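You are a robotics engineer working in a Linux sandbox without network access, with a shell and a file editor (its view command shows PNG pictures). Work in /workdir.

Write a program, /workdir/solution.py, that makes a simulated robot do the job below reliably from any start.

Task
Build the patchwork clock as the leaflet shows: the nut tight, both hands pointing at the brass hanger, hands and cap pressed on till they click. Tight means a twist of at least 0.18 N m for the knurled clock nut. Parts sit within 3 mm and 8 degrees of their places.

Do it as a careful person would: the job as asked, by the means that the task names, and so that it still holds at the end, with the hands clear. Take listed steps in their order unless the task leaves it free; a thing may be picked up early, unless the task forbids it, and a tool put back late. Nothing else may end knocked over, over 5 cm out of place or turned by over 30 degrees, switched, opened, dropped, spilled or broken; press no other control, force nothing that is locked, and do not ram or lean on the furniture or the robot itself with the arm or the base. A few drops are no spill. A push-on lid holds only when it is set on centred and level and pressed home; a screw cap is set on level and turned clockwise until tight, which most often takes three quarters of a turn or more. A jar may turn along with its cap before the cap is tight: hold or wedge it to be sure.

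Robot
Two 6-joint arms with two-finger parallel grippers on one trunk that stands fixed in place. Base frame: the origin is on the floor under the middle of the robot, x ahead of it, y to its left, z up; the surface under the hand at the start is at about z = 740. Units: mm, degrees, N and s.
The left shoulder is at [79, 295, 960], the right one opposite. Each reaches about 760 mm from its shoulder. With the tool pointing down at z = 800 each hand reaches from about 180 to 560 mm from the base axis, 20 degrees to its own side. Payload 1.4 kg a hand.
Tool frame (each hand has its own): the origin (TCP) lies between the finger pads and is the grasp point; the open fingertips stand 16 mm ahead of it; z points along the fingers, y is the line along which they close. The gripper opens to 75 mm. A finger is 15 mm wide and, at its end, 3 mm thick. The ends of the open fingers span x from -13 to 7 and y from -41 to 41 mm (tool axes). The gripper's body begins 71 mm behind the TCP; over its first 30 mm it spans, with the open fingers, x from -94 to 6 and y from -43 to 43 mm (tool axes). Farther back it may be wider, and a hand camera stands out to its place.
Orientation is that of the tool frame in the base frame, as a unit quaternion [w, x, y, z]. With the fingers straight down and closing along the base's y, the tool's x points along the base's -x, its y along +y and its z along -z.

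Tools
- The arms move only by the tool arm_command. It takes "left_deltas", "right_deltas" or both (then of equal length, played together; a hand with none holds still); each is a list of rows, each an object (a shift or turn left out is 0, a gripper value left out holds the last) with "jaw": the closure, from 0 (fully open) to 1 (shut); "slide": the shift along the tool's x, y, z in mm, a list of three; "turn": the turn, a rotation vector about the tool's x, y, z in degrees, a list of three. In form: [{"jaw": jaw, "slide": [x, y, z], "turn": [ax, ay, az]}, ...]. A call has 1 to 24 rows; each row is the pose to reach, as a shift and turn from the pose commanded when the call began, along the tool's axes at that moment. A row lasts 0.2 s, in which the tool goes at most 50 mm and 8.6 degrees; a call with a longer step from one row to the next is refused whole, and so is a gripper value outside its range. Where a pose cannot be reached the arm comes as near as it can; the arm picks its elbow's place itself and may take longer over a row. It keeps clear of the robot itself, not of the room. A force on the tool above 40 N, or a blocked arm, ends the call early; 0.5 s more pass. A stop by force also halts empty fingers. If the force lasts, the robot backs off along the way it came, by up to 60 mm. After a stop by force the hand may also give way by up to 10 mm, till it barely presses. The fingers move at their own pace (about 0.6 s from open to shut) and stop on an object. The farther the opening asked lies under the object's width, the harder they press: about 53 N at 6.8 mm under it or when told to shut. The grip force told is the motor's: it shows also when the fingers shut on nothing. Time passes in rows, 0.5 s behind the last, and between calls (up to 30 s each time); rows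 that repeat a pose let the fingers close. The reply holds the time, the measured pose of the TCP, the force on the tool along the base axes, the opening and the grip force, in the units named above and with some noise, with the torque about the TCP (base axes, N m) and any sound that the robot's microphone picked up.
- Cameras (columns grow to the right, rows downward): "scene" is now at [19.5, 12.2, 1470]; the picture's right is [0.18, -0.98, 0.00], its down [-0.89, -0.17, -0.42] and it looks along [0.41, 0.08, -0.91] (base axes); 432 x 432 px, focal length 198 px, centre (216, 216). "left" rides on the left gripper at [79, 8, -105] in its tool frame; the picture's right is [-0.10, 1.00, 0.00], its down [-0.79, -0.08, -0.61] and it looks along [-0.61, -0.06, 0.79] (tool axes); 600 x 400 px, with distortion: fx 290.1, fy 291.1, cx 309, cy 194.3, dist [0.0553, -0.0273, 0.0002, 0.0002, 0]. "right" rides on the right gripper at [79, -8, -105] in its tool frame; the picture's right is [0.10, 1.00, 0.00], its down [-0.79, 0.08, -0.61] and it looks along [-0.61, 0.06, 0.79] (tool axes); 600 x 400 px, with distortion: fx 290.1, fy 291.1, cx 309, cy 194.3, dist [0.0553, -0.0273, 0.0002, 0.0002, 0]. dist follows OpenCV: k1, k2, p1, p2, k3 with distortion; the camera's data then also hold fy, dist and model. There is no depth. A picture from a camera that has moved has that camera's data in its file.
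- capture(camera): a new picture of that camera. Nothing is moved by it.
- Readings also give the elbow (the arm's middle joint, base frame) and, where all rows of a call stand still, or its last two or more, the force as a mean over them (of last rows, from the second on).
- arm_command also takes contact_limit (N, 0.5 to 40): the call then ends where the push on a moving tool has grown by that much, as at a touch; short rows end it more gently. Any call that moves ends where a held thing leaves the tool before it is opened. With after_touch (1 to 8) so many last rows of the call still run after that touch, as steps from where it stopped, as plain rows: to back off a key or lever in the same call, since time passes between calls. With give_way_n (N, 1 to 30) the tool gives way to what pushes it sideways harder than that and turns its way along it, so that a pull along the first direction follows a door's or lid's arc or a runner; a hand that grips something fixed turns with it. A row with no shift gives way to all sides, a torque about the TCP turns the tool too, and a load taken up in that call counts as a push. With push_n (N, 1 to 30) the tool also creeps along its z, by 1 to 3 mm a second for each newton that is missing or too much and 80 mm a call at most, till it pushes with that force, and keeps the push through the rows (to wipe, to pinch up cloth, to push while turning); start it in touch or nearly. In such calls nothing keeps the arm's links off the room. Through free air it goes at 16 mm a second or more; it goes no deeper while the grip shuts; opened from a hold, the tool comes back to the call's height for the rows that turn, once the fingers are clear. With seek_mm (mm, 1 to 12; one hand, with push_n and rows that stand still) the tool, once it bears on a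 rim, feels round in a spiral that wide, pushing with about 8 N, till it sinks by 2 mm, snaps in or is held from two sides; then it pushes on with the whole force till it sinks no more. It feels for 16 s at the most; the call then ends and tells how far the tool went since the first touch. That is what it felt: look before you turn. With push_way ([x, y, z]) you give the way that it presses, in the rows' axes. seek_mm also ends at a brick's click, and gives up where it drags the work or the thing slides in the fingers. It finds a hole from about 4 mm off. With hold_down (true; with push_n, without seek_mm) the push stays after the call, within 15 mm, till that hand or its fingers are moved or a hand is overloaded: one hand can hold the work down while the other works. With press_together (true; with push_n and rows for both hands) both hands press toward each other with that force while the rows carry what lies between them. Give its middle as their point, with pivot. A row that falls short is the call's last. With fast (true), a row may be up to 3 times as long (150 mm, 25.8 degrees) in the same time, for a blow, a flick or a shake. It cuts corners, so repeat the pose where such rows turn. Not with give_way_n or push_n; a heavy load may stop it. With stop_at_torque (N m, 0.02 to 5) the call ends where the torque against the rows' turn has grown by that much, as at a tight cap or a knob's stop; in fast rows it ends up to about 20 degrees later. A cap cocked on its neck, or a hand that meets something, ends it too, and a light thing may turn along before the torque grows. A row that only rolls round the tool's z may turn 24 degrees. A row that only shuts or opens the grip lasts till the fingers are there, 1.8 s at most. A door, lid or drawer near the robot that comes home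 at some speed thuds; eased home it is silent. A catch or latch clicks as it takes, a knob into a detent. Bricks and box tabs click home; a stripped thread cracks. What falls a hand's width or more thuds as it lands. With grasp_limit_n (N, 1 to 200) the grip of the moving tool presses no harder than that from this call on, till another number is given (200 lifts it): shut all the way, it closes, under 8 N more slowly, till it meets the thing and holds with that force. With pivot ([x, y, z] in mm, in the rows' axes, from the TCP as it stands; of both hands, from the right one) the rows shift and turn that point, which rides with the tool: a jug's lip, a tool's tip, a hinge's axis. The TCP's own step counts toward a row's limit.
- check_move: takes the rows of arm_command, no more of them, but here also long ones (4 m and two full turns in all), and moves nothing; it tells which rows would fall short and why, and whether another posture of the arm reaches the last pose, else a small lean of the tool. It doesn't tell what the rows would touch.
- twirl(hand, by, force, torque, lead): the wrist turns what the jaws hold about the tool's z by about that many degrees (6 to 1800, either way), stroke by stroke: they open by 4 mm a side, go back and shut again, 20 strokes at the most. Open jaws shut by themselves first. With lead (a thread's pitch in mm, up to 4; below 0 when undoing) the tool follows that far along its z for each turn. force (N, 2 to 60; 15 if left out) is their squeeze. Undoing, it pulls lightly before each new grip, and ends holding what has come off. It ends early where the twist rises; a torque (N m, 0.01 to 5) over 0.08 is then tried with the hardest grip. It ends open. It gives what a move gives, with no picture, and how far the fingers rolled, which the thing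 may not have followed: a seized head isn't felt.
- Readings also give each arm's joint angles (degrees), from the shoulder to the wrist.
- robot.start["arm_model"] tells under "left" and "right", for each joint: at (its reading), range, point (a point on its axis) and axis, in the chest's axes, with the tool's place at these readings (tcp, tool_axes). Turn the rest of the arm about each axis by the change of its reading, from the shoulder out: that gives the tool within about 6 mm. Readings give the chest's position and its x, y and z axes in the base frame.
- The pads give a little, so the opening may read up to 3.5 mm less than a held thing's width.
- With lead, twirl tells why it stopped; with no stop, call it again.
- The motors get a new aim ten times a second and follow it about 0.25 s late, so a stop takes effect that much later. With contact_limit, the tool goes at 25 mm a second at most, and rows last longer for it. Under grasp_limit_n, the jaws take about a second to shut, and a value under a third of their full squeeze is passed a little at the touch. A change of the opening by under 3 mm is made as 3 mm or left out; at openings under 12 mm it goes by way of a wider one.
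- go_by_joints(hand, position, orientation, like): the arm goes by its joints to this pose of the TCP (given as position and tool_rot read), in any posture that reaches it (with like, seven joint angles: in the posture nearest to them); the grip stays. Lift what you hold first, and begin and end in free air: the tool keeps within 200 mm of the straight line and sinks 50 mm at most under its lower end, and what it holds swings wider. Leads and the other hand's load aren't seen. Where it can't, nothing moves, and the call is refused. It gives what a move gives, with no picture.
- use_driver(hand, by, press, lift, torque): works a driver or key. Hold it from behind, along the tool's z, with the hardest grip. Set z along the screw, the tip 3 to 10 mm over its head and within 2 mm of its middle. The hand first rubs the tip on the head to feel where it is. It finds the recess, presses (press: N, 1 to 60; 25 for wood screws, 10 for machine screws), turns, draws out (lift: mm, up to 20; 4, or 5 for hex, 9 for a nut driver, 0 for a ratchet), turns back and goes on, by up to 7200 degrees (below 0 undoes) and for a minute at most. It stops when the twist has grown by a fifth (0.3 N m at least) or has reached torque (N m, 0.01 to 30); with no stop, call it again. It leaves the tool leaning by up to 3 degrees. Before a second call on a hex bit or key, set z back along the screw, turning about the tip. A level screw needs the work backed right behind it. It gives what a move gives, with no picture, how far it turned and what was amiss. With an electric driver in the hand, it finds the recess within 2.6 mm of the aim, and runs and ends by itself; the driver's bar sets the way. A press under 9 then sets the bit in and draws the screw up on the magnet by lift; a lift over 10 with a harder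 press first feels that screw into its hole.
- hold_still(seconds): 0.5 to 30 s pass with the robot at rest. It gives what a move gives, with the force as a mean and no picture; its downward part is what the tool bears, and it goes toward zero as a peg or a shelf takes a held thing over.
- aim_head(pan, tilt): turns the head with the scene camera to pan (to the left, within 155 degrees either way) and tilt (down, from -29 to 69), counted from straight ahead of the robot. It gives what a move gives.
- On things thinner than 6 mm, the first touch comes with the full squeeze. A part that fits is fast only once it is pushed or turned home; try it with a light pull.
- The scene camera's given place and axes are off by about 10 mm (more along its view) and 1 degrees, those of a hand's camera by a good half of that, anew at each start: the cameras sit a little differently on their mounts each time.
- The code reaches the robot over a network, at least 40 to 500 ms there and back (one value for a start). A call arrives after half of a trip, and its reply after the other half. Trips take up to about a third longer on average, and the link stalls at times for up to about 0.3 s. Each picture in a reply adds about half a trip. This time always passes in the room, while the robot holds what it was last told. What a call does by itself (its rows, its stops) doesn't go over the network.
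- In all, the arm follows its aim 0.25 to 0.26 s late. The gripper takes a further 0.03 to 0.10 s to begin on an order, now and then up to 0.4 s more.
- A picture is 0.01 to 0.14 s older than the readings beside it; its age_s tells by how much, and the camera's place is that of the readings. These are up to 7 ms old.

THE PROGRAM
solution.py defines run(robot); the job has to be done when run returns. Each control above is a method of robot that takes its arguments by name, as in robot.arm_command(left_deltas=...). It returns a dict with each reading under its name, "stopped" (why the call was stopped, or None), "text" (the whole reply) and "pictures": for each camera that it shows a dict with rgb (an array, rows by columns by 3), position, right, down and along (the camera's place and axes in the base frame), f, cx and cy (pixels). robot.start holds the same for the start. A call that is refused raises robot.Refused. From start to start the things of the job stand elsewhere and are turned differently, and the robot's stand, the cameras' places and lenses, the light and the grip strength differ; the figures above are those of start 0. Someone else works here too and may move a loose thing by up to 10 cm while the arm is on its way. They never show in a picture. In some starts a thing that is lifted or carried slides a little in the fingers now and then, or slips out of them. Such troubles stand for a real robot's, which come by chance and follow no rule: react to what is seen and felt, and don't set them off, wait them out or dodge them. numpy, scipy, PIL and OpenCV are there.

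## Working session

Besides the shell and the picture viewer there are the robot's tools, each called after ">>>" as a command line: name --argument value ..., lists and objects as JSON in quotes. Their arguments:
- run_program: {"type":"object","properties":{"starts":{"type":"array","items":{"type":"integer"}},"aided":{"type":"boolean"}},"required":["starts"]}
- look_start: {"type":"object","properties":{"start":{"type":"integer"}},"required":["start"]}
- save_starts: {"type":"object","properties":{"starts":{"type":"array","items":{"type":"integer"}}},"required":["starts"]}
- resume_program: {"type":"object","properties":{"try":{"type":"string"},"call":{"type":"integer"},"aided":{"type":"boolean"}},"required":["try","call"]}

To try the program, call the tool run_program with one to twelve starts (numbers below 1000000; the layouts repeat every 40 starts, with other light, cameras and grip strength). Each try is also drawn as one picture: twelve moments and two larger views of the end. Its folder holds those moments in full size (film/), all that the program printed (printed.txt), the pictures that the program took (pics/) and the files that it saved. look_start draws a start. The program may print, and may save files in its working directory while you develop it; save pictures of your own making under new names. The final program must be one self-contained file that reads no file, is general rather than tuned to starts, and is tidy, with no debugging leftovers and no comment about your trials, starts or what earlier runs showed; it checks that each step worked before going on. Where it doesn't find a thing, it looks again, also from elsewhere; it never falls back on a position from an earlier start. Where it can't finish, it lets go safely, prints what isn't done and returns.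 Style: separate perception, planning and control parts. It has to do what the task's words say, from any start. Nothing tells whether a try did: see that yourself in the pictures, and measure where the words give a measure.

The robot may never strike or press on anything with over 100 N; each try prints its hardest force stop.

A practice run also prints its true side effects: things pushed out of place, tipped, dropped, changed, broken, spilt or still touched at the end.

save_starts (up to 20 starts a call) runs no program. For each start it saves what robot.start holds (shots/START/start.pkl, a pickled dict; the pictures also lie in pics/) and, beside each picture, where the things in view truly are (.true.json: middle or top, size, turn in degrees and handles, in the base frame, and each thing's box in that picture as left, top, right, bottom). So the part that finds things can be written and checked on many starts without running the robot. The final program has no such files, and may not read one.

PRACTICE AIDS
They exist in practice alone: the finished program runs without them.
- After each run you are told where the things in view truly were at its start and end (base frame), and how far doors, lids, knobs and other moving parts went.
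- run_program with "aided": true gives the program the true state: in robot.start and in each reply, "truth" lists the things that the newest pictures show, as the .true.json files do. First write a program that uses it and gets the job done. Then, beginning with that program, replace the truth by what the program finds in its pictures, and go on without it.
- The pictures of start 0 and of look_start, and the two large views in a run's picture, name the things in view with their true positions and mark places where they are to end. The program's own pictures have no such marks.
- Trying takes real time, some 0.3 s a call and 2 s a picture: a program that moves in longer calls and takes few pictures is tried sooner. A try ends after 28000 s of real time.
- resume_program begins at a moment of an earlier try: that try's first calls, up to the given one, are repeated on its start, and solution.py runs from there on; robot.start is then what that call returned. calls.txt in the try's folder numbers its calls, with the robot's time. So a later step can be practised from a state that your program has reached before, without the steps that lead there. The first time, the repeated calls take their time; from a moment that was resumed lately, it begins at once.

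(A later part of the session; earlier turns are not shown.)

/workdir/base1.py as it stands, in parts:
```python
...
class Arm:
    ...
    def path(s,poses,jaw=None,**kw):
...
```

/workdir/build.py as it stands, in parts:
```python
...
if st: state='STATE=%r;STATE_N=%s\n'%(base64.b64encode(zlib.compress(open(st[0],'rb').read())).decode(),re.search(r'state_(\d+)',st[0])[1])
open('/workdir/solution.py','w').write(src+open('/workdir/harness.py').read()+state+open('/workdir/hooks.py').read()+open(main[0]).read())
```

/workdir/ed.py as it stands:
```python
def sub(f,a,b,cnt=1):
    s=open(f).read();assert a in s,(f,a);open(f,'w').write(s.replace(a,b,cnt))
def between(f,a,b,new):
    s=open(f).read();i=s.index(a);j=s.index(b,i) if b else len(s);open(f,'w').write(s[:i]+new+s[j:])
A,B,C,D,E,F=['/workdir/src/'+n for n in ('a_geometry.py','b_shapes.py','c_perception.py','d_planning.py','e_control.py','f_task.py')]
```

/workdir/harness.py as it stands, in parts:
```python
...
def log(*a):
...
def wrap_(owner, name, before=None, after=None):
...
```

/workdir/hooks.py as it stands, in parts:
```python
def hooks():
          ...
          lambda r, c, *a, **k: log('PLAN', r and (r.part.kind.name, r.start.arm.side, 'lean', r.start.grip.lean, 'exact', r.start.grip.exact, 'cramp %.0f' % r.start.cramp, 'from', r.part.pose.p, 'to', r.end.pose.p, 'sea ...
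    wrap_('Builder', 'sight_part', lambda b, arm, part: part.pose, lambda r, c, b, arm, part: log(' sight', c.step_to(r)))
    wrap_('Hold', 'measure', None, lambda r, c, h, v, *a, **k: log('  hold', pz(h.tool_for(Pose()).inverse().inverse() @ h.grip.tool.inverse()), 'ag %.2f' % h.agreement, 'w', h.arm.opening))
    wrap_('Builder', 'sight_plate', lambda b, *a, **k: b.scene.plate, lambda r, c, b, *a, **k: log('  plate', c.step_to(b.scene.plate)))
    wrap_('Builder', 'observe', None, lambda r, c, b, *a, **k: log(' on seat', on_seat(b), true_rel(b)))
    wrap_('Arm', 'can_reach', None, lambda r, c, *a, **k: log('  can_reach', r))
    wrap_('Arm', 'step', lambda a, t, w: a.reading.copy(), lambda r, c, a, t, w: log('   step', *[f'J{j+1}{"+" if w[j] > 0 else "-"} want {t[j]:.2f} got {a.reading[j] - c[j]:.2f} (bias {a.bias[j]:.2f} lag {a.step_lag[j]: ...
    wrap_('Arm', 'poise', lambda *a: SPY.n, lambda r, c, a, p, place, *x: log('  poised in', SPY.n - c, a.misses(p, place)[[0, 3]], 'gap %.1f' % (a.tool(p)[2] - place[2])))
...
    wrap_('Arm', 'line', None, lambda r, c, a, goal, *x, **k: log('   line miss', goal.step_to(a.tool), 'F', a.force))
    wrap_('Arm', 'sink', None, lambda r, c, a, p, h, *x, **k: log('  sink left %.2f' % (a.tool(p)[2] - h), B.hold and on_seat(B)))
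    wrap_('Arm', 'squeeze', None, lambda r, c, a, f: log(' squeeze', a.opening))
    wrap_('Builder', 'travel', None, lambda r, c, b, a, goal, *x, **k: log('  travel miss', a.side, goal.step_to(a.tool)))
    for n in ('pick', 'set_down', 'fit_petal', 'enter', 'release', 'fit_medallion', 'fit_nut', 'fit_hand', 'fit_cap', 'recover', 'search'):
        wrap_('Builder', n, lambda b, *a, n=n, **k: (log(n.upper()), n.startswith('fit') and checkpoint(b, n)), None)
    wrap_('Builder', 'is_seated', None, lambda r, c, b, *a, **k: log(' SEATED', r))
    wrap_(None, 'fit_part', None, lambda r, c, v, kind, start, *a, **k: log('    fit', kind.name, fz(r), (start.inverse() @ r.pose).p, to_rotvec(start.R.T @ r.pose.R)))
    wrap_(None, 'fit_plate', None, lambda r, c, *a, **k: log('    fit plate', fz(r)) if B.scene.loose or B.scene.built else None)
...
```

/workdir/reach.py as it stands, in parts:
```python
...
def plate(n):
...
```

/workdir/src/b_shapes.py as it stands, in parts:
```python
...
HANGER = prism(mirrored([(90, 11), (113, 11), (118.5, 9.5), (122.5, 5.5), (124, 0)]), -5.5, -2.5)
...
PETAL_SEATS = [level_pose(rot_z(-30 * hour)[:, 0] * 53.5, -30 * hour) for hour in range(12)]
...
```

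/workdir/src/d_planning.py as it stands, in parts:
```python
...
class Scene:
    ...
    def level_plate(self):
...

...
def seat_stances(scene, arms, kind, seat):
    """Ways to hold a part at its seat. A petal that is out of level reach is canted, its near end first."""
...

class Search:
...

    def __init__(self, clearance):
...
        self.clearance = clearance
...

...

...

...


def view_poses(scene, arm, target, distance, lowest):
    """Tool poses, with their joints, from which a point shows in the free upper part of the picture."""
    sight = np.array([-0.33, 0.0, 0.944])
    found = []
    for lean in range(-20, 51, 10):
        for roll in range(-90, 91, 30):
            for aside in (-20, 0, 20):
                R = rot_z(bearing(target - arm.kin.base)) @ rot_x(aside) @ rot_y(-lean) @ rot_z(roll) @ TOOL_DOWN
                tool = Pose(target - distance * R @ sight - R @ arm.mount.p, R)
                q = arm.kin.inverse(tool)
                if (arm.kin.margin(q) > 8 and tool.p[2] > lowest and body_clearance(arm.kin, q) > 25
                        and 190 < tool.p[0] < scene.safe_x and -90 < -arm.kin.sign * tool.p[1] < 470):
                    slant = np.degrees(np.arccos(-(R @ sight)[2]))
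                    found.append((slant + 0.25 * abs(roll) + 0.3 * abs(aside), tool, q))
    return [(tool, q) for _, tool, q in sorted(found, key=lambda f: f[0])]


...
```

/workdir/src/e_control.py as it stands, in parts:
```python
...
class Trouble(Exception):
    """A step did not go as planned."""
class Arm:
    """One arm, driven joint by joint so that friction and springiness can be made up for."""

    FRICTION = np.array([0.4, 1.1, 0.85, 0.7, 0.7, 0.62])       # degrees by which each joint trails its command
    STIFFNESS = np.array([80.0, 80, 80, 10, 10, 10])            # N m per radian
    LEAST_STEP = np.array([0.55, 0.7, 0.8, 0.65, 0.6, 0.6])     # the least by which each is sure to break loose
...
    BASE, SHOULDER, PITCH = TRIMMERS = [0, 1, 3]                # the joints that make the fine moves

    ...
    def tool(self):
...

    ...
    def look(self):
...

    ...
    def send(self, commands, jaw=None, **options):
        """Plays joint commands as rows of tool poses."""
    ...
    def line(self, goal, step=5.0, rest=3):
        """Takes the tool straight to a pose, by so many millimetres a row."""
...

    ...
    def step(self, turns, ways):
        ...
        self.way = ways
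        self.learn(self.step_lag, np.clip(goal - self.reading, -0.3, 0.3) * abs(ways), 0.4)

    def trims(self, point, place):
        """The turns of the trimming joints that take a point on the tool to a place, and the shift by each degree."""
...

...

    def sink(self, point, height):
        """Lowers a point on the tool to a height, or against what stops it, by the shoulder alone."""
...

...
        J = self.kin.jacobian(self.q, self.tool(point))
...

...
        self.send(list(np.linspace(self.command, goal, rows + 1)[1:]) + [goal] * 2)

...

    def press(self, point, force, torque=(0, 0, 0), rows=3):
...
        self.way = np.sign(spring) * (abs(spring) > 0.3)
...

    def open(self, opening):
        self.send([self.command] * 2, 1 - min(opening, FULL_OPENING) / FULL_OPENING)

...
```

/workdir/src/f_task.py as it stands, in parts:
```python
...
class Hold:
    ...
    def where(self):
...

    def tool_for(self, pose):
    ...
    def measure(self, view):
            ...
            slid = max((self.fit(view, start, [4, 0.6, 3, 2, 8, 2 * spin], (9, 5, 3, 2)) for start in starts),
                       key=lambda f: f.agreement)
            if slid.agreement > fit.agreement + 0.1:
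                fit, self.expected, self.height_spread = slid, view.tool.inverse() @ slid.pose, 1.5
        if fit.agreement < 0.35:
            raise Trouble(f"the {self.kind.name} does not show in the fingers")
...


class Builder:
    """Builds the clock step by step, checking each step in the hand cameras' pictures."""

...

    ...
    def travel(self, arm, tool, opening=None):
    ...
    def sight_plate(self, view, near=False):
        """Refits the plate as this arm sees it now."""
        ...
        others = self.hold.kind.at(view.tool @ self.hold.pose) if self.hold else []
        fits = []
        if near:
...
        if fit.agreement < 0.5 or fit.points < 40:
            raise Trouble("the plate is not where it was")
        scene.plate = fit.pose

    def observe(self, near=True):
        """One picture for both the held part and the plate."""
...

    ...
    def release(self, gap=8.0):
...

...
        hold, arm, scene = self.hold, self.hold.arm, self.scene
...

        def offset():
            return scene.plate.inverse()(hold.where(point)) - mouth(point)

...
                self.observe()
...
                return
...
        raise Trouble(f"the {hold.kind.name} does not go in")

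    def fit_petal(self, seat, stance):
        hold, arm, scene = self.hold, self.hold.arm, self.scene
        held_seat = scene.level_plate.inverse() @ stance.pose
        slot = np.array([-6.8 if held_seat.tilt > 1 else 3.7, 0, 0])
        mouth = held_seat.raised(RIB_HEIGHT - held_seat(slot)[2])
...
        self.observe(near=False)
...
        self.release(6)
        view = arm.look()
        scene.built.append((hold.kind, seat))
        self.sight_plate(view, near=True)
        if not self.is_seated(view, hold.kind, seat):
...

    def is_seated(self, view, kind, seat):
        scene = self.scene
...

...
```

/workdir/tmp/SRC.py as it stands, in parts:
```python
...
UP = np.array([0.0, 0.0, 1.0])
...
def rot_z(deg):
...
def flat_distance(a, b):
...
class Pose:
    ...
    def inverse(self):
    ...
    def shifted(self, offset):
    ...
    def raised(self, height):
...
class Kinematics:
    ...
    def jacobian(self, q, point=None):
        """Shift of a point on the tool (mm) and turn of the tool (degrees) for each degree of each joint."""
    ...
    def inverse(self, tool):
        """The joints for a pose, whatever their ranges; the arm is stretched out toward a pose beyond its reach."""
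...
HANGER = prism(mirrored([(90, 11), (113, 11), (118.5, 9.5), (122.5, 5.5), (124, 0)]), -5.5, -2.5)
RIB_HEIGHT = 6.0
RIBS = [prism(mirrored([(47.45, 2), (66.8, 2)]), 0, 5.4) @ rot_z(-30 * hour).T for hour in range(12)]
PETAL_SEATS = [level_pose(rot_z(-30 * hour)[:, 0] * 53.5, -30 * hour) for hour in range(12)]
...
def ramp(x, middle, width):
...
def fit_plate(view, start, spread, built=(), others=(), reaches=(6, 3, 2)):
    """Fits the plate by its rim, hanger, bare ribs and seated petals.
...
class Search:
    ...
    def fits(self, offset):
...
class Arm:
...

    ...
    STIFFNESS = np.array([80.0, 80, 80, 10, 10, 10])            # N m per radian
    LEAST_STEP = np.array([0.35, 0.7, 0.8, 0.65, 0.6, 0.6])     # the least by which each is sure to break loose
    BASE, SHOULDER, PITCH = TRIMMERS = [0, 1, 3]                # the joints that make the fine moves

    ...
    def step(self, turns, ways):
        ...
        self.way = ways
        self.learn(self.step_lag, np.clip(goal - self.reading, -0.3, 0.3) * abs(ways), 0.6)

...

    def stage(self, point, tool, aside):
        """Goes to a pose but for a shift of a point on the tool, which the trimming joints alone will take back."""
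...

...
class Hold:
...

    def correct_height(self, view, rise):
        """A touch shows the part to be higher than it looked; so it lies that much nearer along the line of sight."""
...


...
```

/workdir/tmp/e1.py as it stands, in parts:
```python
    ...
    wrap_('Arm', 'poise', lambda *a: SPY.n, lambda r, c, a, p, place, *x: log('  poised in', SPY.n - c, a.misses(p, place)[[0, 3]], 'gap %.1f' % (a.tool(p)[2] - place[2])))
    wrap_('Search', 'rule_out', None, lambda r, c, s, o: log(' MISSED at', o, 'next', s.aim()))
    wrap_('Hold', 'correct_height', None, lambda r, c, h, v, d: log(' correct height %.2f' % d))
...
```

>>> resume_program --try "017_start7" --call 138 --aided true

```text
start 7: the program ran to its end; ended at 335 s after 28 calls; force stops 0; side effects: dp petal is still touched; picture: runs/023_start7/film.png
truly, at the start (base frame, mm): clock back plate middle [395.0, 75.0, 777.0], turned -90.0 degrees; red fabric petal middle [364.0, 242.0, 746.0], turned 121.0 degrees; yellow fabric petal middle [265.0, 241.0, 746.0], turned 11.0 degrees; green fabric petal middle [308.0, -185.0, 746.0], turned -2.0 degrees; blue fabric petal middle [214.0, 539.0, 746.0], turned -158.0 degrees; purple fabric petal middle [196.0, 109.0, 746.0], turned 51.0 degrees; pink fabric petal middle [557.0, -175.0, 746.0], turned 39.0 degrees; red fabric petal middle [211.0, 321.0, 746.0], turned -95.0 degrees; yellow fabric petal middle [456.0, -434.0, 746.0], turned -57.0 degrees; green fabric petal middle [435.0, 480.0, 746.0], turned 29.0 degrees; blue fabric petal middle [291.0, -73.0, 746.0], turned -45.0 degrees; purple fabric petal middle [575.0, -289.0, 746.0], turned 53.0 degrees; pink fabric petal middle [255.0, 430.0, 746.0], turned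 -141.0 degrees; centre medallion middle [413.0, 385.0, 744.0], turned -135.0 degrees; knurled clock nut middle [319.0, 345.0, 744.0], turned -4.0 degrees; short hour hand middle [230.0, -236.0, 743.0], turned -57.0 degrees
truly, at the end (base frame, mm): clock back plate middle [396.0, 75.0, 777.0], turned -90.0 degrees; red fabric petal middle [327.0, 75.0, 770.0], turned 90.0 degrees; yellow fabric petal middle [265.0, 241.0, 746.0], turned 11.0 degrees; green fabric petal middle [308.0, -185.0, 746.0], turned -2.0 degrees; blue fabric petal middle [214.0, 539.0, 746.0], turned -158.0 degrees; purple fabric petal middle [196.0, 109.0, 746.0], turned 51.0 degrees; pink fabric petal middle [557.0, -175.0, 746.0], turned 39.0 degrees; red fabric petal middle [434.0, 75.0, 770.0], turned -90.0 degrees; yellow fabric petal middle [456.0, -434.0, 746.0], turned -57.0 degrees; blue fabric petal middle [291.0, -73.0, 746.0], turned -45.0 degrees; purple fabric petal middle [575.0, -289.0, 746.0], turned 53.0 degrees; knurled clock nut middle [319.0, 345.0, 744.0], turned -4.0 degrees; short hour hand middle [230.0, -236.0, 743.0], turned -57.0 degrees; long minute hand middle [311.0, -327.0, 743.0], turned 115.0 degrees; clock shaft cap middle [348.0, -253.0, 745.0], turned 38.0 degrees; clock leaflet middle [697.0, 212.0, 873.0], turned -90.0 degrees
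Traceback (most recent call last):
  File "solution.py", line 1753, in run
    main(B)
    ~~~~^^^
  File "solution.py", line 1798, in main
    arm.send([goal]*4);log('PUSH',d);b.observe()
                                     ~~~~~~~~~^^
  File "solution.py", line 1690, in w
    try: r = f(*a, **k)
             ~^^^^^^^^^
  File "solution.py", line 1474, in observe
    self.sight_plate(view, near)
    ~~~~~~~~~~~~~~~~^^^^^^^^^^^^
  File "solution.py", line 1690, in w
    try: r = f(*a, **k)
             ~^^^^^^^^^
  File "solution.py", line 1467, in sight_plate
    raise Trouble("the plate is not where it was")
<run_path>.Trouble: the plate is not where it was

calls 166 clock 334.9 cpu 2
```

```bash
cd /workdir && ./lg 023 "on seat|sink|TROUBLE|TEXT|poised|sweep|PUSH|Error|plate \["
```

```text
[141 305s] plate [-0.9 0.1 -0.69 0.07 -0.11 -0.25]
[141 305s] on seat [ 0.23 -1.43 26.08] rv[-0.25 0.21 -0.42] TRUE [ 0.5 -1. 26. ] 0 tilt 1
[143 308s] plate [ 0.77 0. -0.12 0.03 -0.13 0.12]
[143 308s] on seat [ 0.87 -1.1 13.32] rv[-0.53 -0.46 -0.51] TRUE [ 0.5 -1. 13. ] 0 tilt 1
[147 317s] poised in 4 [0.7 0.26] gap 2.8
[148 317s] plate [ 0.75 0.83 0.54 -0.09 -0. 0.14]
[148 317s] on seat [-0.12 -2.29 7.5 ] rv[-0.42 -0.22 -0.6 ] TRUE [-0.5 -2. 7. ] 0 tilt 1
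[149 319s] sink left 3.30 [-1.35 -1.76 4.79] rv[-0.23 0.14 -0.63]
[150 319s] plate [-0.49 0.09 -0.61 0.06 0.12 -0.04]
[150 319s] on seat [-0.86 -1.84 5.55] rv[-0.19 0.17 -0.82] TRUE [-0.5 -1. 5. ] 0 tilt 1
[151 321s] sweep F 1.00 short 0.57 moved [ 0.42 0.31 -0.04 -0.03 0.13 0.03] at [ 0.47 1.6 -2.07] radial -0.42 want 0.00 J2 1.16
[152 321s] plate [ 1.02 1.64 -0.07 0.13 -0.11 0.36]
[152 321s] on seat [-0.61 -0.23 3.48] rv[ 0.02 0.41 -0.81] TRUE [-0.5 1. 3. ] 0 tilt 1
[153 323s] sink left 2.32 [-1.36 -1.24 0.63] rv[-0.01 0.57 -0.94]
[154 323s] plate [-0.72 -0.88 0.12 -0.06 0.04 -0.13]
[154 323s] on seat [-0.76 0.47 0.98] rv[-0.72 0.57 -0.43] TRUE [-0.5 1. 0. ] 0 tilt 1
[155 325s] PUSH [1, 0]
[156 325s] plate [ 1.69 0.59 -0.33 0.06 -0.18 0.11]
[156 325s] on seat [0.18 0.4 0.92] rv[-0.68 0.25 -0.31] TRUE [0.5 1. 0. ] 0 tilt 1
[157 327s] PUSH [-1, 0]
[158 327s] plate [-2.61 -1.09 0.91 0.32 1.04 -1.03]
[158 327s] on seat [-1.13 0.55 0.92] rv[-1.07 -0.28 0.48] TRUE [0.5 0. 0. ] 0 tilt 1
[159 329s] PUSH [0, 1]
[160 329s] plate [ 1.61 2.1 -1.06 -0.04 -0.91 1.09]
[160 329s] on seat [-0.26 0.23 0.88] rv[-0.79 0.27 -0.21] TRUE [0.5 1. 0. ] 0 tilt 1
[161 331s] PUSH [0, -1]
[162 331s] plate [-1.63 -4.12 0.71 -0.53 0.09 -0.57]
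[162 331s] on seat [ 0. -0.16 0.98] rv[-1. 0.32 -0.33] TRUE [0.5 0. 0. ] 0 tilt 1
[163 333s] PUSH [1, 1]
[164 333s] plate [ 2.88 3.61 -0.41 0.4 -0.25 0.46]
[164 333s] on seat [0.16 0.3 0.91] rv[-0.71 0.1 -0.21] TRUE [-0.5 0. 0. ] 0 tilt 1
[165 335s] PUSH [-1, -1]
[166 335s] TROUBLE in sight_plate the plate is not where it was
 arm.send([goal]*4;log(PUSH,d;b.observe(
```

```bash
cd /workdir && cat > tmp/e2.py <<'EOF'
import sys;sys.path.insert(0,'/workdir')
from ed import *
sub(B,'RIB_HEIGHT = 6.0','RIB_HEIGHT = 5.4');sub(B,'(66.8, 2)]), 0, 5.4)','(66.8, 2)]), 0, RIB_HEIGHT)')
sub(E,'np.array([0.35, 0.7, 0.8, 0.65, 0.6, 0.6])     #','np.array([0.55, 0.7, 0.8, 0.65, 0.6, 0.6])     #')
sub(E,'''    BASE, SHOULDER''','''    PLAY = 0.12                                                 # degrees lost between a motor and its link
    BASE, SHOULDER''')
sub(E,'* abs(ways), 0.6)','* abs(ways), 0.4)')
between(E,'    def stage(','    def sink','')
between(E,'    def press(','    def open','''    def wind_up(self, point, force, torque=(0, 0, 0)):
        """By how much each joint's command must lead for a point on the tool to push (N) and twist (N m) so hard."""
        J = self.kin.jacobian(self.q, self.tool(point))
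        return np.degrees((np.degrees(J[:3].T @ force) / 1000 + J[3:].T @ torque) / self.STIFFNESS)

    def ease_to(self, goal, rows=3):
        self.send(list(np.linspace(self.command, goal, rows + 1)[1:]) + [goal] * 2)

    def drag(self, point, shift, pull):
        """Slides a point of the tool over what it rests on, pressing lightly, against a friction of so many N."""
        turns, _ = self.trims(point, self.tool(point) + shift)
        self.way = np.sign(turns)
        self.way[self.SHOULDER] = -1 if turns[self.SHOULDER] < -0.15 else 1
        turns[[self.BASE, self.PITCH]] += self.PLAY * self.way[[self.BASE, self.PITCH]]
        spring = self.wind_up(point, pull * shift / np.linalg.norm(shift) - 2.0 * UP)
        self.ease_to(self.slack + turns + spring + self.way * self.lag)

    def press(self, point, force, torque=(0, 0, 0), rows=3):
        spring = self.wind_up(point, force, torque)
        self.way = np.sign(spring) * (abs(spring) > 0.3)
        self.ease_to(self.slack + spring + np.clip(spring, -self.FRICTION, self.FRICTION) * [0, 1, 1, 0, 0, 0], rows)

''')
between(D,'class Search:','def view_poses','''class Search:
    """Where a seat's mouth may truly lie around the place at which it is seen, given the strokes that missed it."""

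    def __init__(self, clearance):
        steps = np.linspace(-3, 3, 41)
        self.spots = np.array([[x, y] for x in steps for y in steps])
        self.clearance = clearance
        self.odds = 1 / (1 + np.square(self.spots).sum(1) / 1.5) ** 3

    def passed(self, start, end):
        """How surely a stroke finds the mouth, for each place where it may lie."""
        stroke = (end - start)[:2]
        along = np.clip((self.spots - start[:2]) @ stroke / (stroke @ stroke + 1e-6), 0, 1)
        return ramp(self.clearance - np.linalg.norm(start[:2] + np.outer(along, stroke) - self.spots, axis=1), 0, 0.8)

    def rule_out(self, start, end):
        self.odds *= 1 - 0.75 * self.passed(start, end)

    def next_stroke(self, start, handy, span):
        """The best end for a stroke, about a span from the middle; strokes along the handy way go the truest."""
        def promise(end):
            stroke = (end - start)[:2]
            return (self.odds @ self.passed(start, end)) * (1 + abs(stroke @ handy[:2]) / (np.linalg.norm(stroke) + 1))
        return max((span * rot_z(angle)[:, 0] for angle in range(0, 360, 8)), key=promise)


''')
between(F,'    def correct_height','class Builder','\n')
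sub(F,'agreement)\n\n\nclass Builder','agreement)\n\n\nclass Builder')
between(F,'    def enter(','    def is_seated','''    def enter(self, mouth, point, clearance, span):
        """Rests the held part on the rim of a mouth and slides it to and fro, until a point of it sinks in."""
        hold, arm, scene = self.hold, self.hold.arm, self.scene
        search, pull, start, end = Search(clearance), 1.2, None, None

        def offset():
            return scene.plate.inverse()(hold.where(point)) - mouth(point)

        arm.sink(hold.pose(point), scene.plate(mouth(point))[2] - 4)
        for _ in range(24):
            if offset()[2] > -2.8:
                self.observe()
            here = offset()
            if here[2] < -1.4:
                return
            if start is not None and max(start[2], here[2]) < 1.5:
                search.rule_out(start, here)
                shortfall = (end - here)[:2] @ (end - start)[:2] / flat_distance(end, start)
                pull = np.clip(pull + 0.15 * shortfall, 0.4, 2.6)
            handy = scene.plate.R.T @ np.cross(UP, hold.where(point) - arm.kin.base)
            start, end = here, search.next_stroke(here, handy / np.linalg.norm(handy), span)
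            arm.drag(hold.pose(point), scene.plate.R[:, :2] @ (end - start)[:2], pull)
        raise Trouble(f"the {hold.kind.name} does not go in")

    def fit_petal(self, seat, stance):
        hold, arm, scene = self.hold, self.hold.arm, self.scene
        held_seat = scene.level_plate.inverse() @ stance.pose
        slot = np.array([-6.8 if held_seat.tilt > 1 else 3.7, 0, 0])
        mouth = held_seat.raised(RIB_HEIGHT - held_seat(slot)[2])
        neighbours = [other for _, other in scene.built if flat_distance(other.p, seat.p) < 30]
        aside = sum((seat.p - other.p) / 20 + 2.5 * seat.R[:, 0] for other in neighbours)
        self.travel(arm, hold.tool_for((scene.plate @ mouth.shifted(aside)).raised(18)))
        self.observe(near=False)
        arm.line(hold.tool_for(scene.plate @ mouth.shifted(aside).raised(2.5)), 4)
        self.enter(mouth, slot, 0.4, 2.0)
        arm.sink(hold.pose(slot), scene.plate(seat(slot))[2] - 3)
        self.release(6)
        view = arm.look()
        scene.built.append((hold.kind, seat))
        self.sight_plate(view, near=True)
        if not self.is_seated(view, hold.kind, seat):
            scene.built.pop()
            raise Trouble(f"the {hold.kind.name} does not sit on its rib")

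''')
between(F,'        if near:\n            fit = fit_plate','    def observe','''        fits = []
        if near:
            fits.append(fit_plate(view, scene.plate, [2, 2, 1.5, 0.3, 0.3, 0.5], scene.built, others, (5, 3, 2)))
        if not fits or fits[0].agreement < 0.7:
            fits.append(fit_plate(view, scene.level_plate, [5, 5, 4, 0.5, 0.5, 1.5], scene.built, others, (12, 6, 3, 2)))
        fit = max(fits, key=lambda fit: fit.agreement)
        if fit.agreement < 0.5 or fit.points < 40:
            raise Trouble("the plate is not where it was")
        scene.plate = fit.pose

''')
H='/workdir/hooks.py'
between(H,"    wrap_('Search', 'rule_out'","    wrap_('Arm', 'line'","""    wrap_('Search', 'next_stroke', None, lambda r, c, s, o, h, *a: log(' STROKE from', o, 'to', r[:2], 'handy', h[:2]))
    wrap_('Arm', 'drag', lambda a, *x: a.reading.copy(), lambda r, c, a, p, sh, f: log('   drag pull %.1f' % f, 'moved', a.reading - c))
""")
EOF
python tmp/e2.py && cat > main1.py <<'EOF'
def main(b):
    seat=PETAL_SEATS[0]
    st=[s for s in seat_stances(b.scene,[b.hold.arm],b.hold.kind,seat) if s.grip is b.hold.grip][0]
    b.fit_petal(seat,st)
    for i,(name, step) in enumerate(b.steps()):
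        if i: step()
EOF
./build.py main1.py runs/017_start7/state_138.pkl && sed -n 25,45p src/f_task.py
```

```text
        return fit_part(view, self.kind, start, spread, (), reaches, axes)

    def measure(self, view):
        """Refits the part in the fingers, allowing for its having slid."""
        spin = 0.1 if self.kind.is_round else 4
        fit = self.fit(view, self.expected, [1.5, 0.6, self.height_spread, 0.7, 1.5, spin], (4, 3, 2))
        if fit.agreement < max(0.8 * self.agreement, 0.5):
            starts = [Pose([x, 0, z]) @ self.pose for x in (-5, 0, 5) for z in (0, 5)]
            slid = max((self.fit(view, start, [4, 0.6, 3, 2, 8, 2 * spin], (9, 5, 3, 2)) for start in starts),
                       key=lambda f: f.agreement)
            if slid.agreement > fit.agreement + 0.1:
                fit, self.expected, self.height_spread = slid, view.tool.inverse() @ slid.pose, 1.5
        if fit.agreement < 0.35:
            raise Trouble(f"the {self.kind.name} does not show in the fingers")
        self.pose, self.agreement = view.tool.inverse() @ fit.pose, max(fit.agreement, 0.9 * self.agreement)


class Builder:
    """Builds the clock step by step, checking each step in the hand cameras' pictures."""

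    def __init__(self, robot):
```

>>> resume_program --try "017_start7" --call 138 --aided true

```text
start 7: the program ran to its end; ended at 424 s after 62 calls; force stops 0; side effects: none; picture: runs/024_start7/film.png
truly, at the start (base frame, mm): clock back plate middle [395.0, 75.0, 777.0], turned -90.0 degrees; red fabric petal middle [364.0, 242.0, 746.0], turned 121.0 degrees; yellow fabric petal middle [265.0, 241.0, 746.0], turned 11.0 degrees; green fabric petal middle [308.0, -185.0, 746.0], turned -2.0 degrees; blue fabric petal middle [214.0, 539.0, 746.0], turned -158.0 degrees; purple fabric petal middle [196.0, 109.0, 746.0], turned 51.0 degrees; pink fabric petal middle [557.0, -175.0, 746.0], turned 39.0 degrees; red fabric petal middle [211.0, 321.0, 746.0], turned -95.0 degrees; yellow fabric petal middle [456.0, -434.0, 746.0], turned -57.0 degrees; green fabric petal middle [435.0, 480.0, 746.0], turned 29.0 degrees; blue fabric petal middle [291.0, -73.0, 746.0], turned -45.0 degrees; purple fabric petal middle [575.0, -289.0, 746.0], turned 53.0 degrees; pink fabric petal middle [255.0, 430.0, 746.0], turned -141.0 degrees; centre medallion middle [413.0, 385.0, 744.0], turned -135.0 degrees; knurled clock nut middle [319.0, 345.0, 744.0], turned -4.0 degrees; short hour hand middle [230.0, -236.0, 743.0], turned -57.0 degrees
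truly, at the end (base frame, mm): clock back plate middle [394.0, 78.0, 777.0], turned -89.0 degrees; red fabric petal middle [326.0, 76.0, 770.0], turned 89.0 degrees; yellow fabric petal middle [277.0, 98.0, 764.0], turned -88.0 degrees; green fabric petal middle [308.0, -185.0, 746.0], turned -2.0 degrees; blue fabric petal middle [214.0, 539.0, 746.0], turned -158.0 degrees; purple fabric petal middle [196.0, 109.0, 746.0], turned 51.0 degrees; pink fabric petal middle [557.0, -175.0, 746.0], turned 39.0 degrees; red fabric petal middle [432.0, 79.0, 770.0], turned -89.0 degrees; yellow fabric petal middle [332.0, 103.0, 770.0], turned 61.0 degrees; green fabric petal middle [435.0, 480.0, 746.0], turned 29.0 degrees; blue fabric petal middle [291.0, -73.0, 746.0], turned -45.0 degrees; purple fabric petal middle [575.0, -289.0, 746.0], turned 53.0 degrees; centre medallion middle [413.0, 385.0, 744.0], turned -135.0 degrees; knurled clock nut middle [319.0, 345.0, 744.0], turned -4.0 degrees; short hour hand middle [230.0, -236.0, 743.0], turned -57.0 degrees; long minute hand middle [311.0, -327.0, 743.0], turned 115.0 degrees
~~~^^^^^^^^^^^^^^^^^^^^^^^^^^^^^^^^^^^^^
  File "solution.py", line 1693, in w
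    try: r = f(*a, **k)
             ~^^^^^^^^^
  File "solution.py", line 1374, in travel
    arm.follow(air_path(self.scene, arm, tool, load), jaw=jaw)
    ~~~~~~~~~~^^^^^^^^^^^^^^^^^^^^^^^^^^^^^^^^^^^^^^^^^^^^^^^^
  File "solution.py", line 1215, in follow
    self.send(commands + commands[-1:] * rest, jaw)
    ~~~~~~~~~^^^^^^^^^^^^^^^^^^^^^^^^^^^^^^^^^^^^^^
  File "solution.py", line 1176, in send
    raise Trouble(f"the {self.side} arm stopped: {reply['stopped']}")
<run_path>.Trouble: the left arm stopped: stopped in row 21 (left hand): the held thing left the tool; the commanded pose is now the measured one

calls 200 clock 423.9 cpu 4
```

```bash
cd /workdir && ./lg 024 "PLAN|on seat|SEATED|TROUBLE|TEXT|poised|STROKE|Error" 0 900
```

```text
[141 305s] on seat [ 0.69 -0.95 25.44] rv[-0.35 0.13 0.02] TRUE [ 0.5 -1. 25. ] 1 tilt 1
[144 310s] on seat [ 0.17 -0.22 5.01] rv[-0.04 0.15 -0.54] TRUE [0.5 0. 5. ] 0 tilt 1
[144 310s] STROKE from [ 0.17 -0.26 -0.4 ] to [0.07 2. ] handy [0.51 0.86]
[146 312s] on seat [ 0.1 -0.13 5.06] rv[ 0.15 0.07 -0.49] TRUE [0.5 0. 5. ] 0 tilt 1
[146 312s] STROKE from [ 0.1 -0.16 -0.35] to [0.35 1.97] handy [0.5 0.86]
[153 323s] SEATED True
[153 323s] PLAN (yellow petal, right, lean, 20, exact, True, cramp 0, from, [ 466.53, -435.02, 740. ], to, [338.76, 105.39, 763.5 ], seat, q, [-17., 41., 11., 23., -13., 
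[163 347s] poised in 3 [0.09 0.63] gap -0.6
[170 363s] on seat [ 1.29 2.62 24.12] rv[ 0.89 1.53 -0.85] TRUE [ 1.6 1.7 23. ] 0 tilt 2
[173 368s] on seat [ 5.03 -0.34 7.11] rv[ 0.07 -0.16 0.44] TRUE [ 5.3 -0.9 6. ] 1 tilt 1
[173 368s] STROKE from [-4.2 2.78 1.72] to [ 1.7 -1.06] handy [-0.82 0.57]
[175 371s] on seat [-1.15 0.14 6.15] rv[ 0.28 -0.47 -0.5 ] TRUE [-1. 0.2 5. ] 0 tilt 1
[175 371s] STROKE from [ 0.94 -0.67 0.78] to [-1.62 1.18] handy [-0.81 0.59]
[177 373s] on seat [0.19 1.1 3.79] rv[ 0.61 -0.37 -0.36] TRUE [0.7 1.2 3. ] 0 tilt 1
[183 383s] SEATED True
[183 383s] PLAN (yellow petal, left, lean, 25, exact, False, cramp 7, from, [268.05, 248.63, 740. ], to, [ 370., -120., 740.], RELAY, q, [-22., 11., 62., 14., 25., -83.],
[186 392s] TEXT check_move None every row is in reach
[195 412s] poised in 3 [0.57 0.44] gap 0.1
[200 424s] TEXT arm_command stopped in row 21 (left hand: the held thing left the tool; the commanded pose is now the measured one stopped in row 21 (left hand: the held 
[200 424s] TROUBLE in travel the left arm stopped: stopped in row 21 (left hand: the held thing left the tool; the commanded pose is now the measured one
```

```bash
cd /workdir && ls && wc -l src/*.py && cat src/a_geometry.py src/b_shapes.py
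```

```text
an1.py
an2.py
an3.py
an4.py
an5.py
an6.py
base0.py
base1.py
build.py
cal0.py
ctl0.py
dev.py
ed.py
fing0.py
fing1.py
fitplate.py
harness.py
hooks.py
kin0.py
lg
main1.py
main2.py
main_all.py
mont.py
pics
probe.py
reach.py
runs
sf.py
shapefit.py
shots
show.py
solution.py
src
start0
t1.py
t10.py
t11.py
t12.py
t13.py
t14.py
t15.py
t16.py
t2.py
t3.py
t4.py
t5.py
t6.py
t7.py
t8.py
t9.py
tmp
util.py
vis0.py
  194 src/a_geometry.py
  105 src/b_shapes.py
  452 src/c_perception.py
  338 src/d_planning.py
  228 src/e_control.py
  315 src/f_task.py
 1632 total
import itertools

import cv2
import numpy as np
from scipy.optimize import least_squares

# ======================================================================== geometry

UP = np.array([0.0, 0.0, 1.0])
TOOL_DOWN = np.diag([-1.0, 1.0, -1.0])


def rot_x(deg):
    c, s = np.cos(np.radians(deg)), np.sin(np.radians(deg))
    return np.array([[1, 0, 0], [0, c, -s], [0, s, c]])


def rot_y(deg):
    c, s = np.cos(np.radians(deg)), np.sin(np.radians(deg))
    return np.array([[c, 0, s], [0, 1, 0], [-s, 0, c]])


def rot_z(deg):
    c, s = np.cos(np.radians(deg)), np.sin(np.radians(deg))
    return np.array([[c, -s, 0], [s, c, 0], [0, 0, 1]])


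def from_rotvec(deg):
    return cv2.Rodrigues(np.radians(np.asarray(deg, float)))[0]


def to_rotvec(R):
    axis = np.array([R[2, 1] - R[1, 2], R[0, 2] - R[2, 0], R[1, 0] - R[0, 1]]) / 2
    sine, cosine = np.linalg.norm(axis), (np.trace(R) - 1) / 2
    if sine < 1e-4 and cosine < 0:
        return np.degrees(cv2.Rodrigues(R)[0].ravel())
    return axis * np.degrees(np.arctan2(sine, cosine)) / max(sine, 1e-12)


def from_quaternion(quat):
    w, *v = np.asarray(quat, float) / np.linalg.norm(quat)
    K = np.array([[0, -v[2], v[1]], [v[2], 0, -v[0]], [-v[1], v[0], 0]])
    return np.eye(3) + 2 * w * K + 2 * K @ K


def to_quaternion(R):
    turn = np.radians(to_rotvec(R))
    angle = np.linalg.norm(turn)
    return [float(np.cos(angle / 2)), *map(float, turn * np.sin(angle / 2) / max(angle, 1e-12))]


def nearest_rotation(M):
    u, _, v = np.linalg.svd(M)
    return u @ v


def wrap(deg):
    return (deg + 180.0) % 360.0 - 180.0


def bearing(v):
    return float(np.degrees(np.arctan2(v[1], v[0])))


def flat_distance(a, b):
    return float(np.hypot(a[0] - b[0], a[1] - b[1]))


class Pose:
    """A rigid frame: origin p (mm) and axes R (columns) in its parent frame."""

    def __init__(self, p=(0, 0, 0), R=None):
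        self.p = np.array(p, float)
        self.R = np.eye(3) if R is None else R

    def __matmul__(self, other):
        return Pose(self.p + self.R @ other.p, self.R @ other.R)

    def __call__(self, points):
        return np.asarray(points, float) @ self.R.T + self.p

    def inverse(self):
        return Pose(-self.R.T @ self.p, self.R.T)

    def shifted(self, offset):
        return Pose(self.p + offset, self.R)

    def raised(self, height):
        return self.shifted(UP * height)

    def nudged(self, step):
        """Shifted by step[:3] and turned about its own origin by step[3:], in the parent's axes."""
        return Pose(self.p + step[:3], from_rotvec(step[3:]) @ self.R)

    def step_to(self, other):
        return np.r_[other.p - self.p, to_rotvec(other.R @ self.R.T)]

    @property
    def yaw(self):
        return bearing(self.R[:, 0])

    @property
    def tilt(self):
        return float(np.degrees(np.arccos(np.clip(self.R[2, 2], -1, 1))))


def level_pose(p, yaw):
    return Pose(p, rot_z(yaw))


class Kinematics:
    """Closed-form kinematics of one arm. Joints: base, shoulder, elbow, wrist pitch, wrist yaw, roll."""

    SHOULDER_OUT = 20.0
    UPPER_ARM = 264.0
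    FOREARM = np.array([245.0, 0.0, 60.0])
    WRIST = 74.0
    HAND = np.array([166.3, 0.0, -44.0])
    FLANGE_TO_TOOL = np.array([[0.0, 0, 1], [0, 1, 0], [-1, 0, 0]])

    def __init__(self, side):
        self.sign = 1 if side == "right" else -1
        self.base = np.array([60.0, -300.0 * self.sign, 960.0])
        self.low = np.array([-148.0, -88, -68, -88, -88, -118])
        self.high = np.array([148.0, 118, 85, 88, 88, 118])
        self.offsets = np.zeros(6)      # true joint angles less the readings

    def joints_from_reading(self, angles):
        s = self.sign
        return np.array([s * angles[0], angles[1], angles[3] - 90, angles[4], s * (90 - angles[5]), s * angles[6]])

    def reading_from_joints(self, q):
        s = self.sign
        return [float(v) for v in (s * q[0], q[1], 0, q[2] + 90, q[3], 90 - s * q[4], s * q[5])]

    def chain(self, q):
        """The tool's pose, and a point and the direction of each joint's axis."""
        R1 = rot_z(q[0])
        R2 = R1 @ rot_y(q[1])
        R3 = R2 @ rot_y(q[2])
        R4 = R3 @ rot_y(q[3])
        R5 = R4 @ rot_z(q[4])
        R6 = R5 @ rot_x(q[5])
        shoulder = self.base + R1[:, 0] * self.SHOULDER_OUT
        elbow = shoulder + R2[:, 2] * self.UPPER_ARM
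        pitch = elbow + R3 @ self.FOREARM
        wrist = pitch + R4[:, 0] * self.WRIST
        points = np.array([self.base, shoulder, elbow, pitch, wrist, wrist])
        axes = np.array([UP, R1[:, 1], R1[:, 1], R1[:, 1], R4[:, 2], R5[:, 0]])
        return Pose(wrist + R6 @ self.HAND, R6 @ self.FLANGE_TO_TOOL), points, axes

    def forward(self, q):
        return self.chain(q)[0]

    def jacobian(self, q, point=None):
        """Shift of a point on the tool (mm) and turn of the tool (degrees) for each degree of each joint."""
        tool, points, axes = self.chain(q)
        point = tool.p if point is None else point
        return np.vstack([np.cross(axes, point - points).T * np.pi / 180, axes.T])

    def inverse(self, tool):
        """The joints for a pose, whatever their ranges; the arm is stretched out toward a pose beyond its reach."""
        flange = tool.R @ self.FLANGE_TO_TOOL.T
        wrist = tool.p - flange @ self.HAND - self.base
        q1 = bearing(wrist)
        M = rot_z(-q1) @ flange
        pitch = np.arctan2(-M[2, 0], M[0, 0])
        x = np.hypot(wrist[0], wrist[1]) - self.SHOULDER_OUT - self.WRIST * np.cos(pitch)
        z = wrist[2] + self.WRIST * np.sin(pitch)
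        a, b = self.UPPER_ARM, np.hypot(*self.FOREARM[::2])
        span = min(max(np.hypot(x, z), 40), a + b - 0.1)
        q2 = np.arctan2(x, z) - np.arccos((a * a + span * span - b * b) / (2 * a * span))
        q3 = np.pi - np.arccos((a * a + b * b - span * span) / (2 * a * b)) - np.arctan2(*self.FOREARM[::2])
        q5, q6 = np.arcsin(min(max(M[1, 0], -1), 1)), np.arctan2(-M[1, 2], M[1, 1])
        return np.r_[q1, np.degrees([q2, q3, pitch - q2 - q3, q5, q6])]

    def margin(self, q):
        """Degrees left to the nearest end of a joint's range."""
        return float(min((q - self.offsets - self.low).min(), (self.high + self.offsets - q).min()))

    def nearest(self, tool, point):
        """Joints for a pose; where it is out of reach, the tool leans so that the point on it keeps its place."""
        q, low, high = self.inverse(tool), self.low + self.offsets + 3, self.high + self.offsets - 3
        if self.margin(q) >= 3:
            return q
        q, weight = np.clip(q, low, high), np.array([1, 1, 1, 0.15, 0.15, 0.15])
        for _ in range(15):
            now = self.forward(q)
            error = np.r_[tool(point) - now(point), to_rotvec(tool.R @ now.R.T)] * weight
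            J = self.jacobian(q, now(point)) * weight[:, None]
            pull = J.T @ error
            J[:, ((q <= low) & (pull < 0)) | ((q >= high) & (pull > 0))] = 0
            q = np.clip(q + np.clip(np.linalg.solve(J.T @ J + 0.01 * np.eye(6), J.T @ error), -8, 8), low, high)
        return q


# ======================================================================== the kit and the gripper


def prism(outline, bottom, top):
    outline = np.asarray(outline, float)
    return np.vstack([np.c_[outline, np.full(len(outline), float(z))] for z in (bottom, top)])


def mirrored(half):
    return list(half) + [(x, -y) for x, y in reversed(half) if y]


def circle(radius, corners=24):
    a = np.arange(corners) * 2 * np.pi / corners
    return radius * np.c_[np.cos(a), np.sin(a)]


def cylinder(radius, bottom, top, corners=24):
    return prism(circle(radius, corners), bottom, top)


class Kind:
    """A sort of part, as convex solids. Its frame lies in its underside, x toward a wide end or a point."""

    def __init__(self, name, colour, solids, hole=0.0, count=1):
        self.name, self.colour, self.solids, self.hole, self.count = name, colour, solids, hole, count
        points = np.vstack(solids)
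        self.height = float(points[:, 2].max())
        self.radius = float(np.hypot(points[:, 0], points[:, 1]).max())
        self.is_petal, self.is_hand = name.endswith("petal"), name.endswith("hand")
        self.is_round = not (self.is_petal or self.is_hand)

    def at(self, pose):
        return [pose(solid) for solid in self.solids]


PETAL_OUTLINE = np.array(mirrored([(-29.45, 5.8), (18.7, 18.65), (23.4, 16.9), (27.2, 11.7), (29.45, 3.8)]))
PETAL_BODY = np.vstack([prism(PETAL_OUTLINE, 0, 10.5), prism(0.4 * PETAL_OUTLINE, 11.5, 12)])
PETAL_COLOURS = ("red", "yellow", "green", "blue", "purple", "pink")
PETALS = [Kind(colour + " petal", colour, [PETAL_BODY], count=2) for colour in PETAL_COLOURS]
HUB = cylinder(9.0, 0, 6.2)
MEDALLION = Kind("medallion", "cream", [cylinder(28.0, 0, 8, 36)], hole=5.3)
NUT = Kind("nut", "brass", [cylinder(12.6, 0, 8)], hole=5.2)
HOUR_HAND = Kind("hour hand", "black", [HUB, prism(mirrored([(7, 3.05), (35, 6), (50, 0)]), 0.6, 2)])
MINUTE_HAND = Kind("minute hand", "black", [HUB, prism(mirrored([(7, 3.0), (53.3, 4), (76, 0)]), 0.6, 2)])
CAP = Kind("cap", "orange", [np.vstack([cylinder(7.3, 0, 8), cylinder(3.6, 9.2, 9.5, 12)])])
KINDS = [*PETALS, MEDALLION, NUT, HOUR_HAND, MINUTE_HAND, CAP]

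# The plate's frame lies in its face, at the shaft, with x toward the hanger.
TABLE_HEIGHT = 740.0
FACE_HEIGHT = TABLE_HEIGHT + 23.5
PLATE_RADIUS = 94.0
PLATE_DISC = np.vstack([cylinder(PLATE_RADIUS, -6.8, -0.9, 96), cylinder(PLATE_RADIUS - 0.9, -7.7, 0, 96)])
HANGER = prism(mirrored([(90, 11), (113, 11), (118.5, 9.5), (122.5, 5.5), (124, 0)]), -5.5, -2.5)
RIB_HEIGHT = 5.4
RIBS = [prism(mirrored([(47.45, 2), (66.8, 2)]), 0, RIB_HEIGHT) @ rot_z(-30 * hour).T for hour in range(12)]
PETAL_SEATS = [level_pose(rot_z(-30 * hour)[:, 0] * 53.5, -30 * hour) for hour in range(12)]
SLEEVE = cylinder(4.9, 0, 26.5, 16)
SHAFT = [SLEEVE, cylinder(3.25, 26.5, 36, 12), cylinder(2.25, 36, 45, 8), cylinder(1.2, 45, 50.5, 8)]
SHAFT_HEIGHT = 50.5

# One finger in tool axes, y counted from its pad: the edges that the hand camera sees, and its bulk.
FINGER_EDGES = np.array([[5.64, 17.05, -34.5], [5.61, 12.05, -22.5], [5.45, 7.67, -11.6], [5.44, 2.73, 15.86],
                         [4.54, 0.34, 16.03], [-5.62, 0.28, 15.94], [-18.41, 0.25, 1.66], [-28.4, 0.92, -9.5],
                         [-49.51, 2.18, -34.5]])
FINGER_SOLIDS = [np.array([[5.5, 0, 16], [5.5, 2.8, 16], [-5.6, 0, 16], [-5.6, 2.8, 16],
                           [5.5, 0, -11.6], [5.5, 7.7, -11.6], [-30, 0, -11.6], [-30, 7.7, -11.6]]),
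                 np.array([[5.5, 0, -11.6], [5.5, 7.7, -11.6], [-30, 0, -11.6], [-30, 7.7, -11.6],
                           [6, 0, -72], [6, 34, -62], [6, 34, -72], [-82, 0, -72], [-82, 24, -72]])]
PAD_OUTLINE = np.array([[5.5, 0, -11.6], [5.5, 0, 16], [-5.6, 0, 16], [-30, 0, -11.6]])
PALM = prism(mirrored([(-94, 48), (10, 48)]), -100, -63)
CAMERA_BODY = np.array([[x, y, z] for y in (-30, 30) for x, z in ((62, -118), (96, -92), (110, -110), (76, -136))])
# What the robot keeps apart: points of the hand, each with its least distance to the platform and to the arm's foot.
HAND_SPHERES = np.array([[x, side * y, z, platform, foot] for side in (-1, 1) for x, y, z, platform, foot in (
    (95, 12, -122, 15, 62), (-6, 34, 0, 25, 64), (-1, 53, -54, 19, 81), (-85, 50, -59, 22, 84), (-42, 16, -65, 57, 116))])
KEEP_OUT_MIDDLE, KEEP_OUT_HALF_SIZE = np.array([0, 0, 823.5]), np.array([157, 427, 30.5])
PLATFORM_CORNER = np.array([168.0, 420.0, 793.5])          # of the black platform on which the arms stand
FINGERTIP = np.array([0.0, 0.0, 16.0])
FULL_OPENING = 75.0


def finger_points(points, opening):
    """The given points of a finger, for both fingers, in tool axes."""
    return [(points + [0, opening / 2, 0]) * [1, side, 1] for side in (-1, 1)]


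def gripper_solids(opening):
    return [PALM] + [solid for piece in FINGER_SOLIDS for solid in finger_points(piece, opening)]


def filled(solid, steps):
    """Points on the straight lines between all corners of a convex solid."""
    a, b = np.triu_indices(len(solid), 1)
    points = np.linspace(solid[a], solid[b], steps).reshape(-1, 3)
    return np.unique(np.round(points / 1.5), axis=0) * 1.5


FINGER_CLOUD = np.vstack([FINGER_SOLIDS[0], filled(FINGER_SOLIDS[0], 7), filled(FINGER_SOLIDS[1], 7)])
BODY_CLOUD = np.vstack([filled(PALM, 5), filled(CAMERA_BODY, 4)])


def gripper_cloud(opening):
    return np.vstack([BODY_CLOUD, *finger_points(FINGER_CLOUD, opening)])
```

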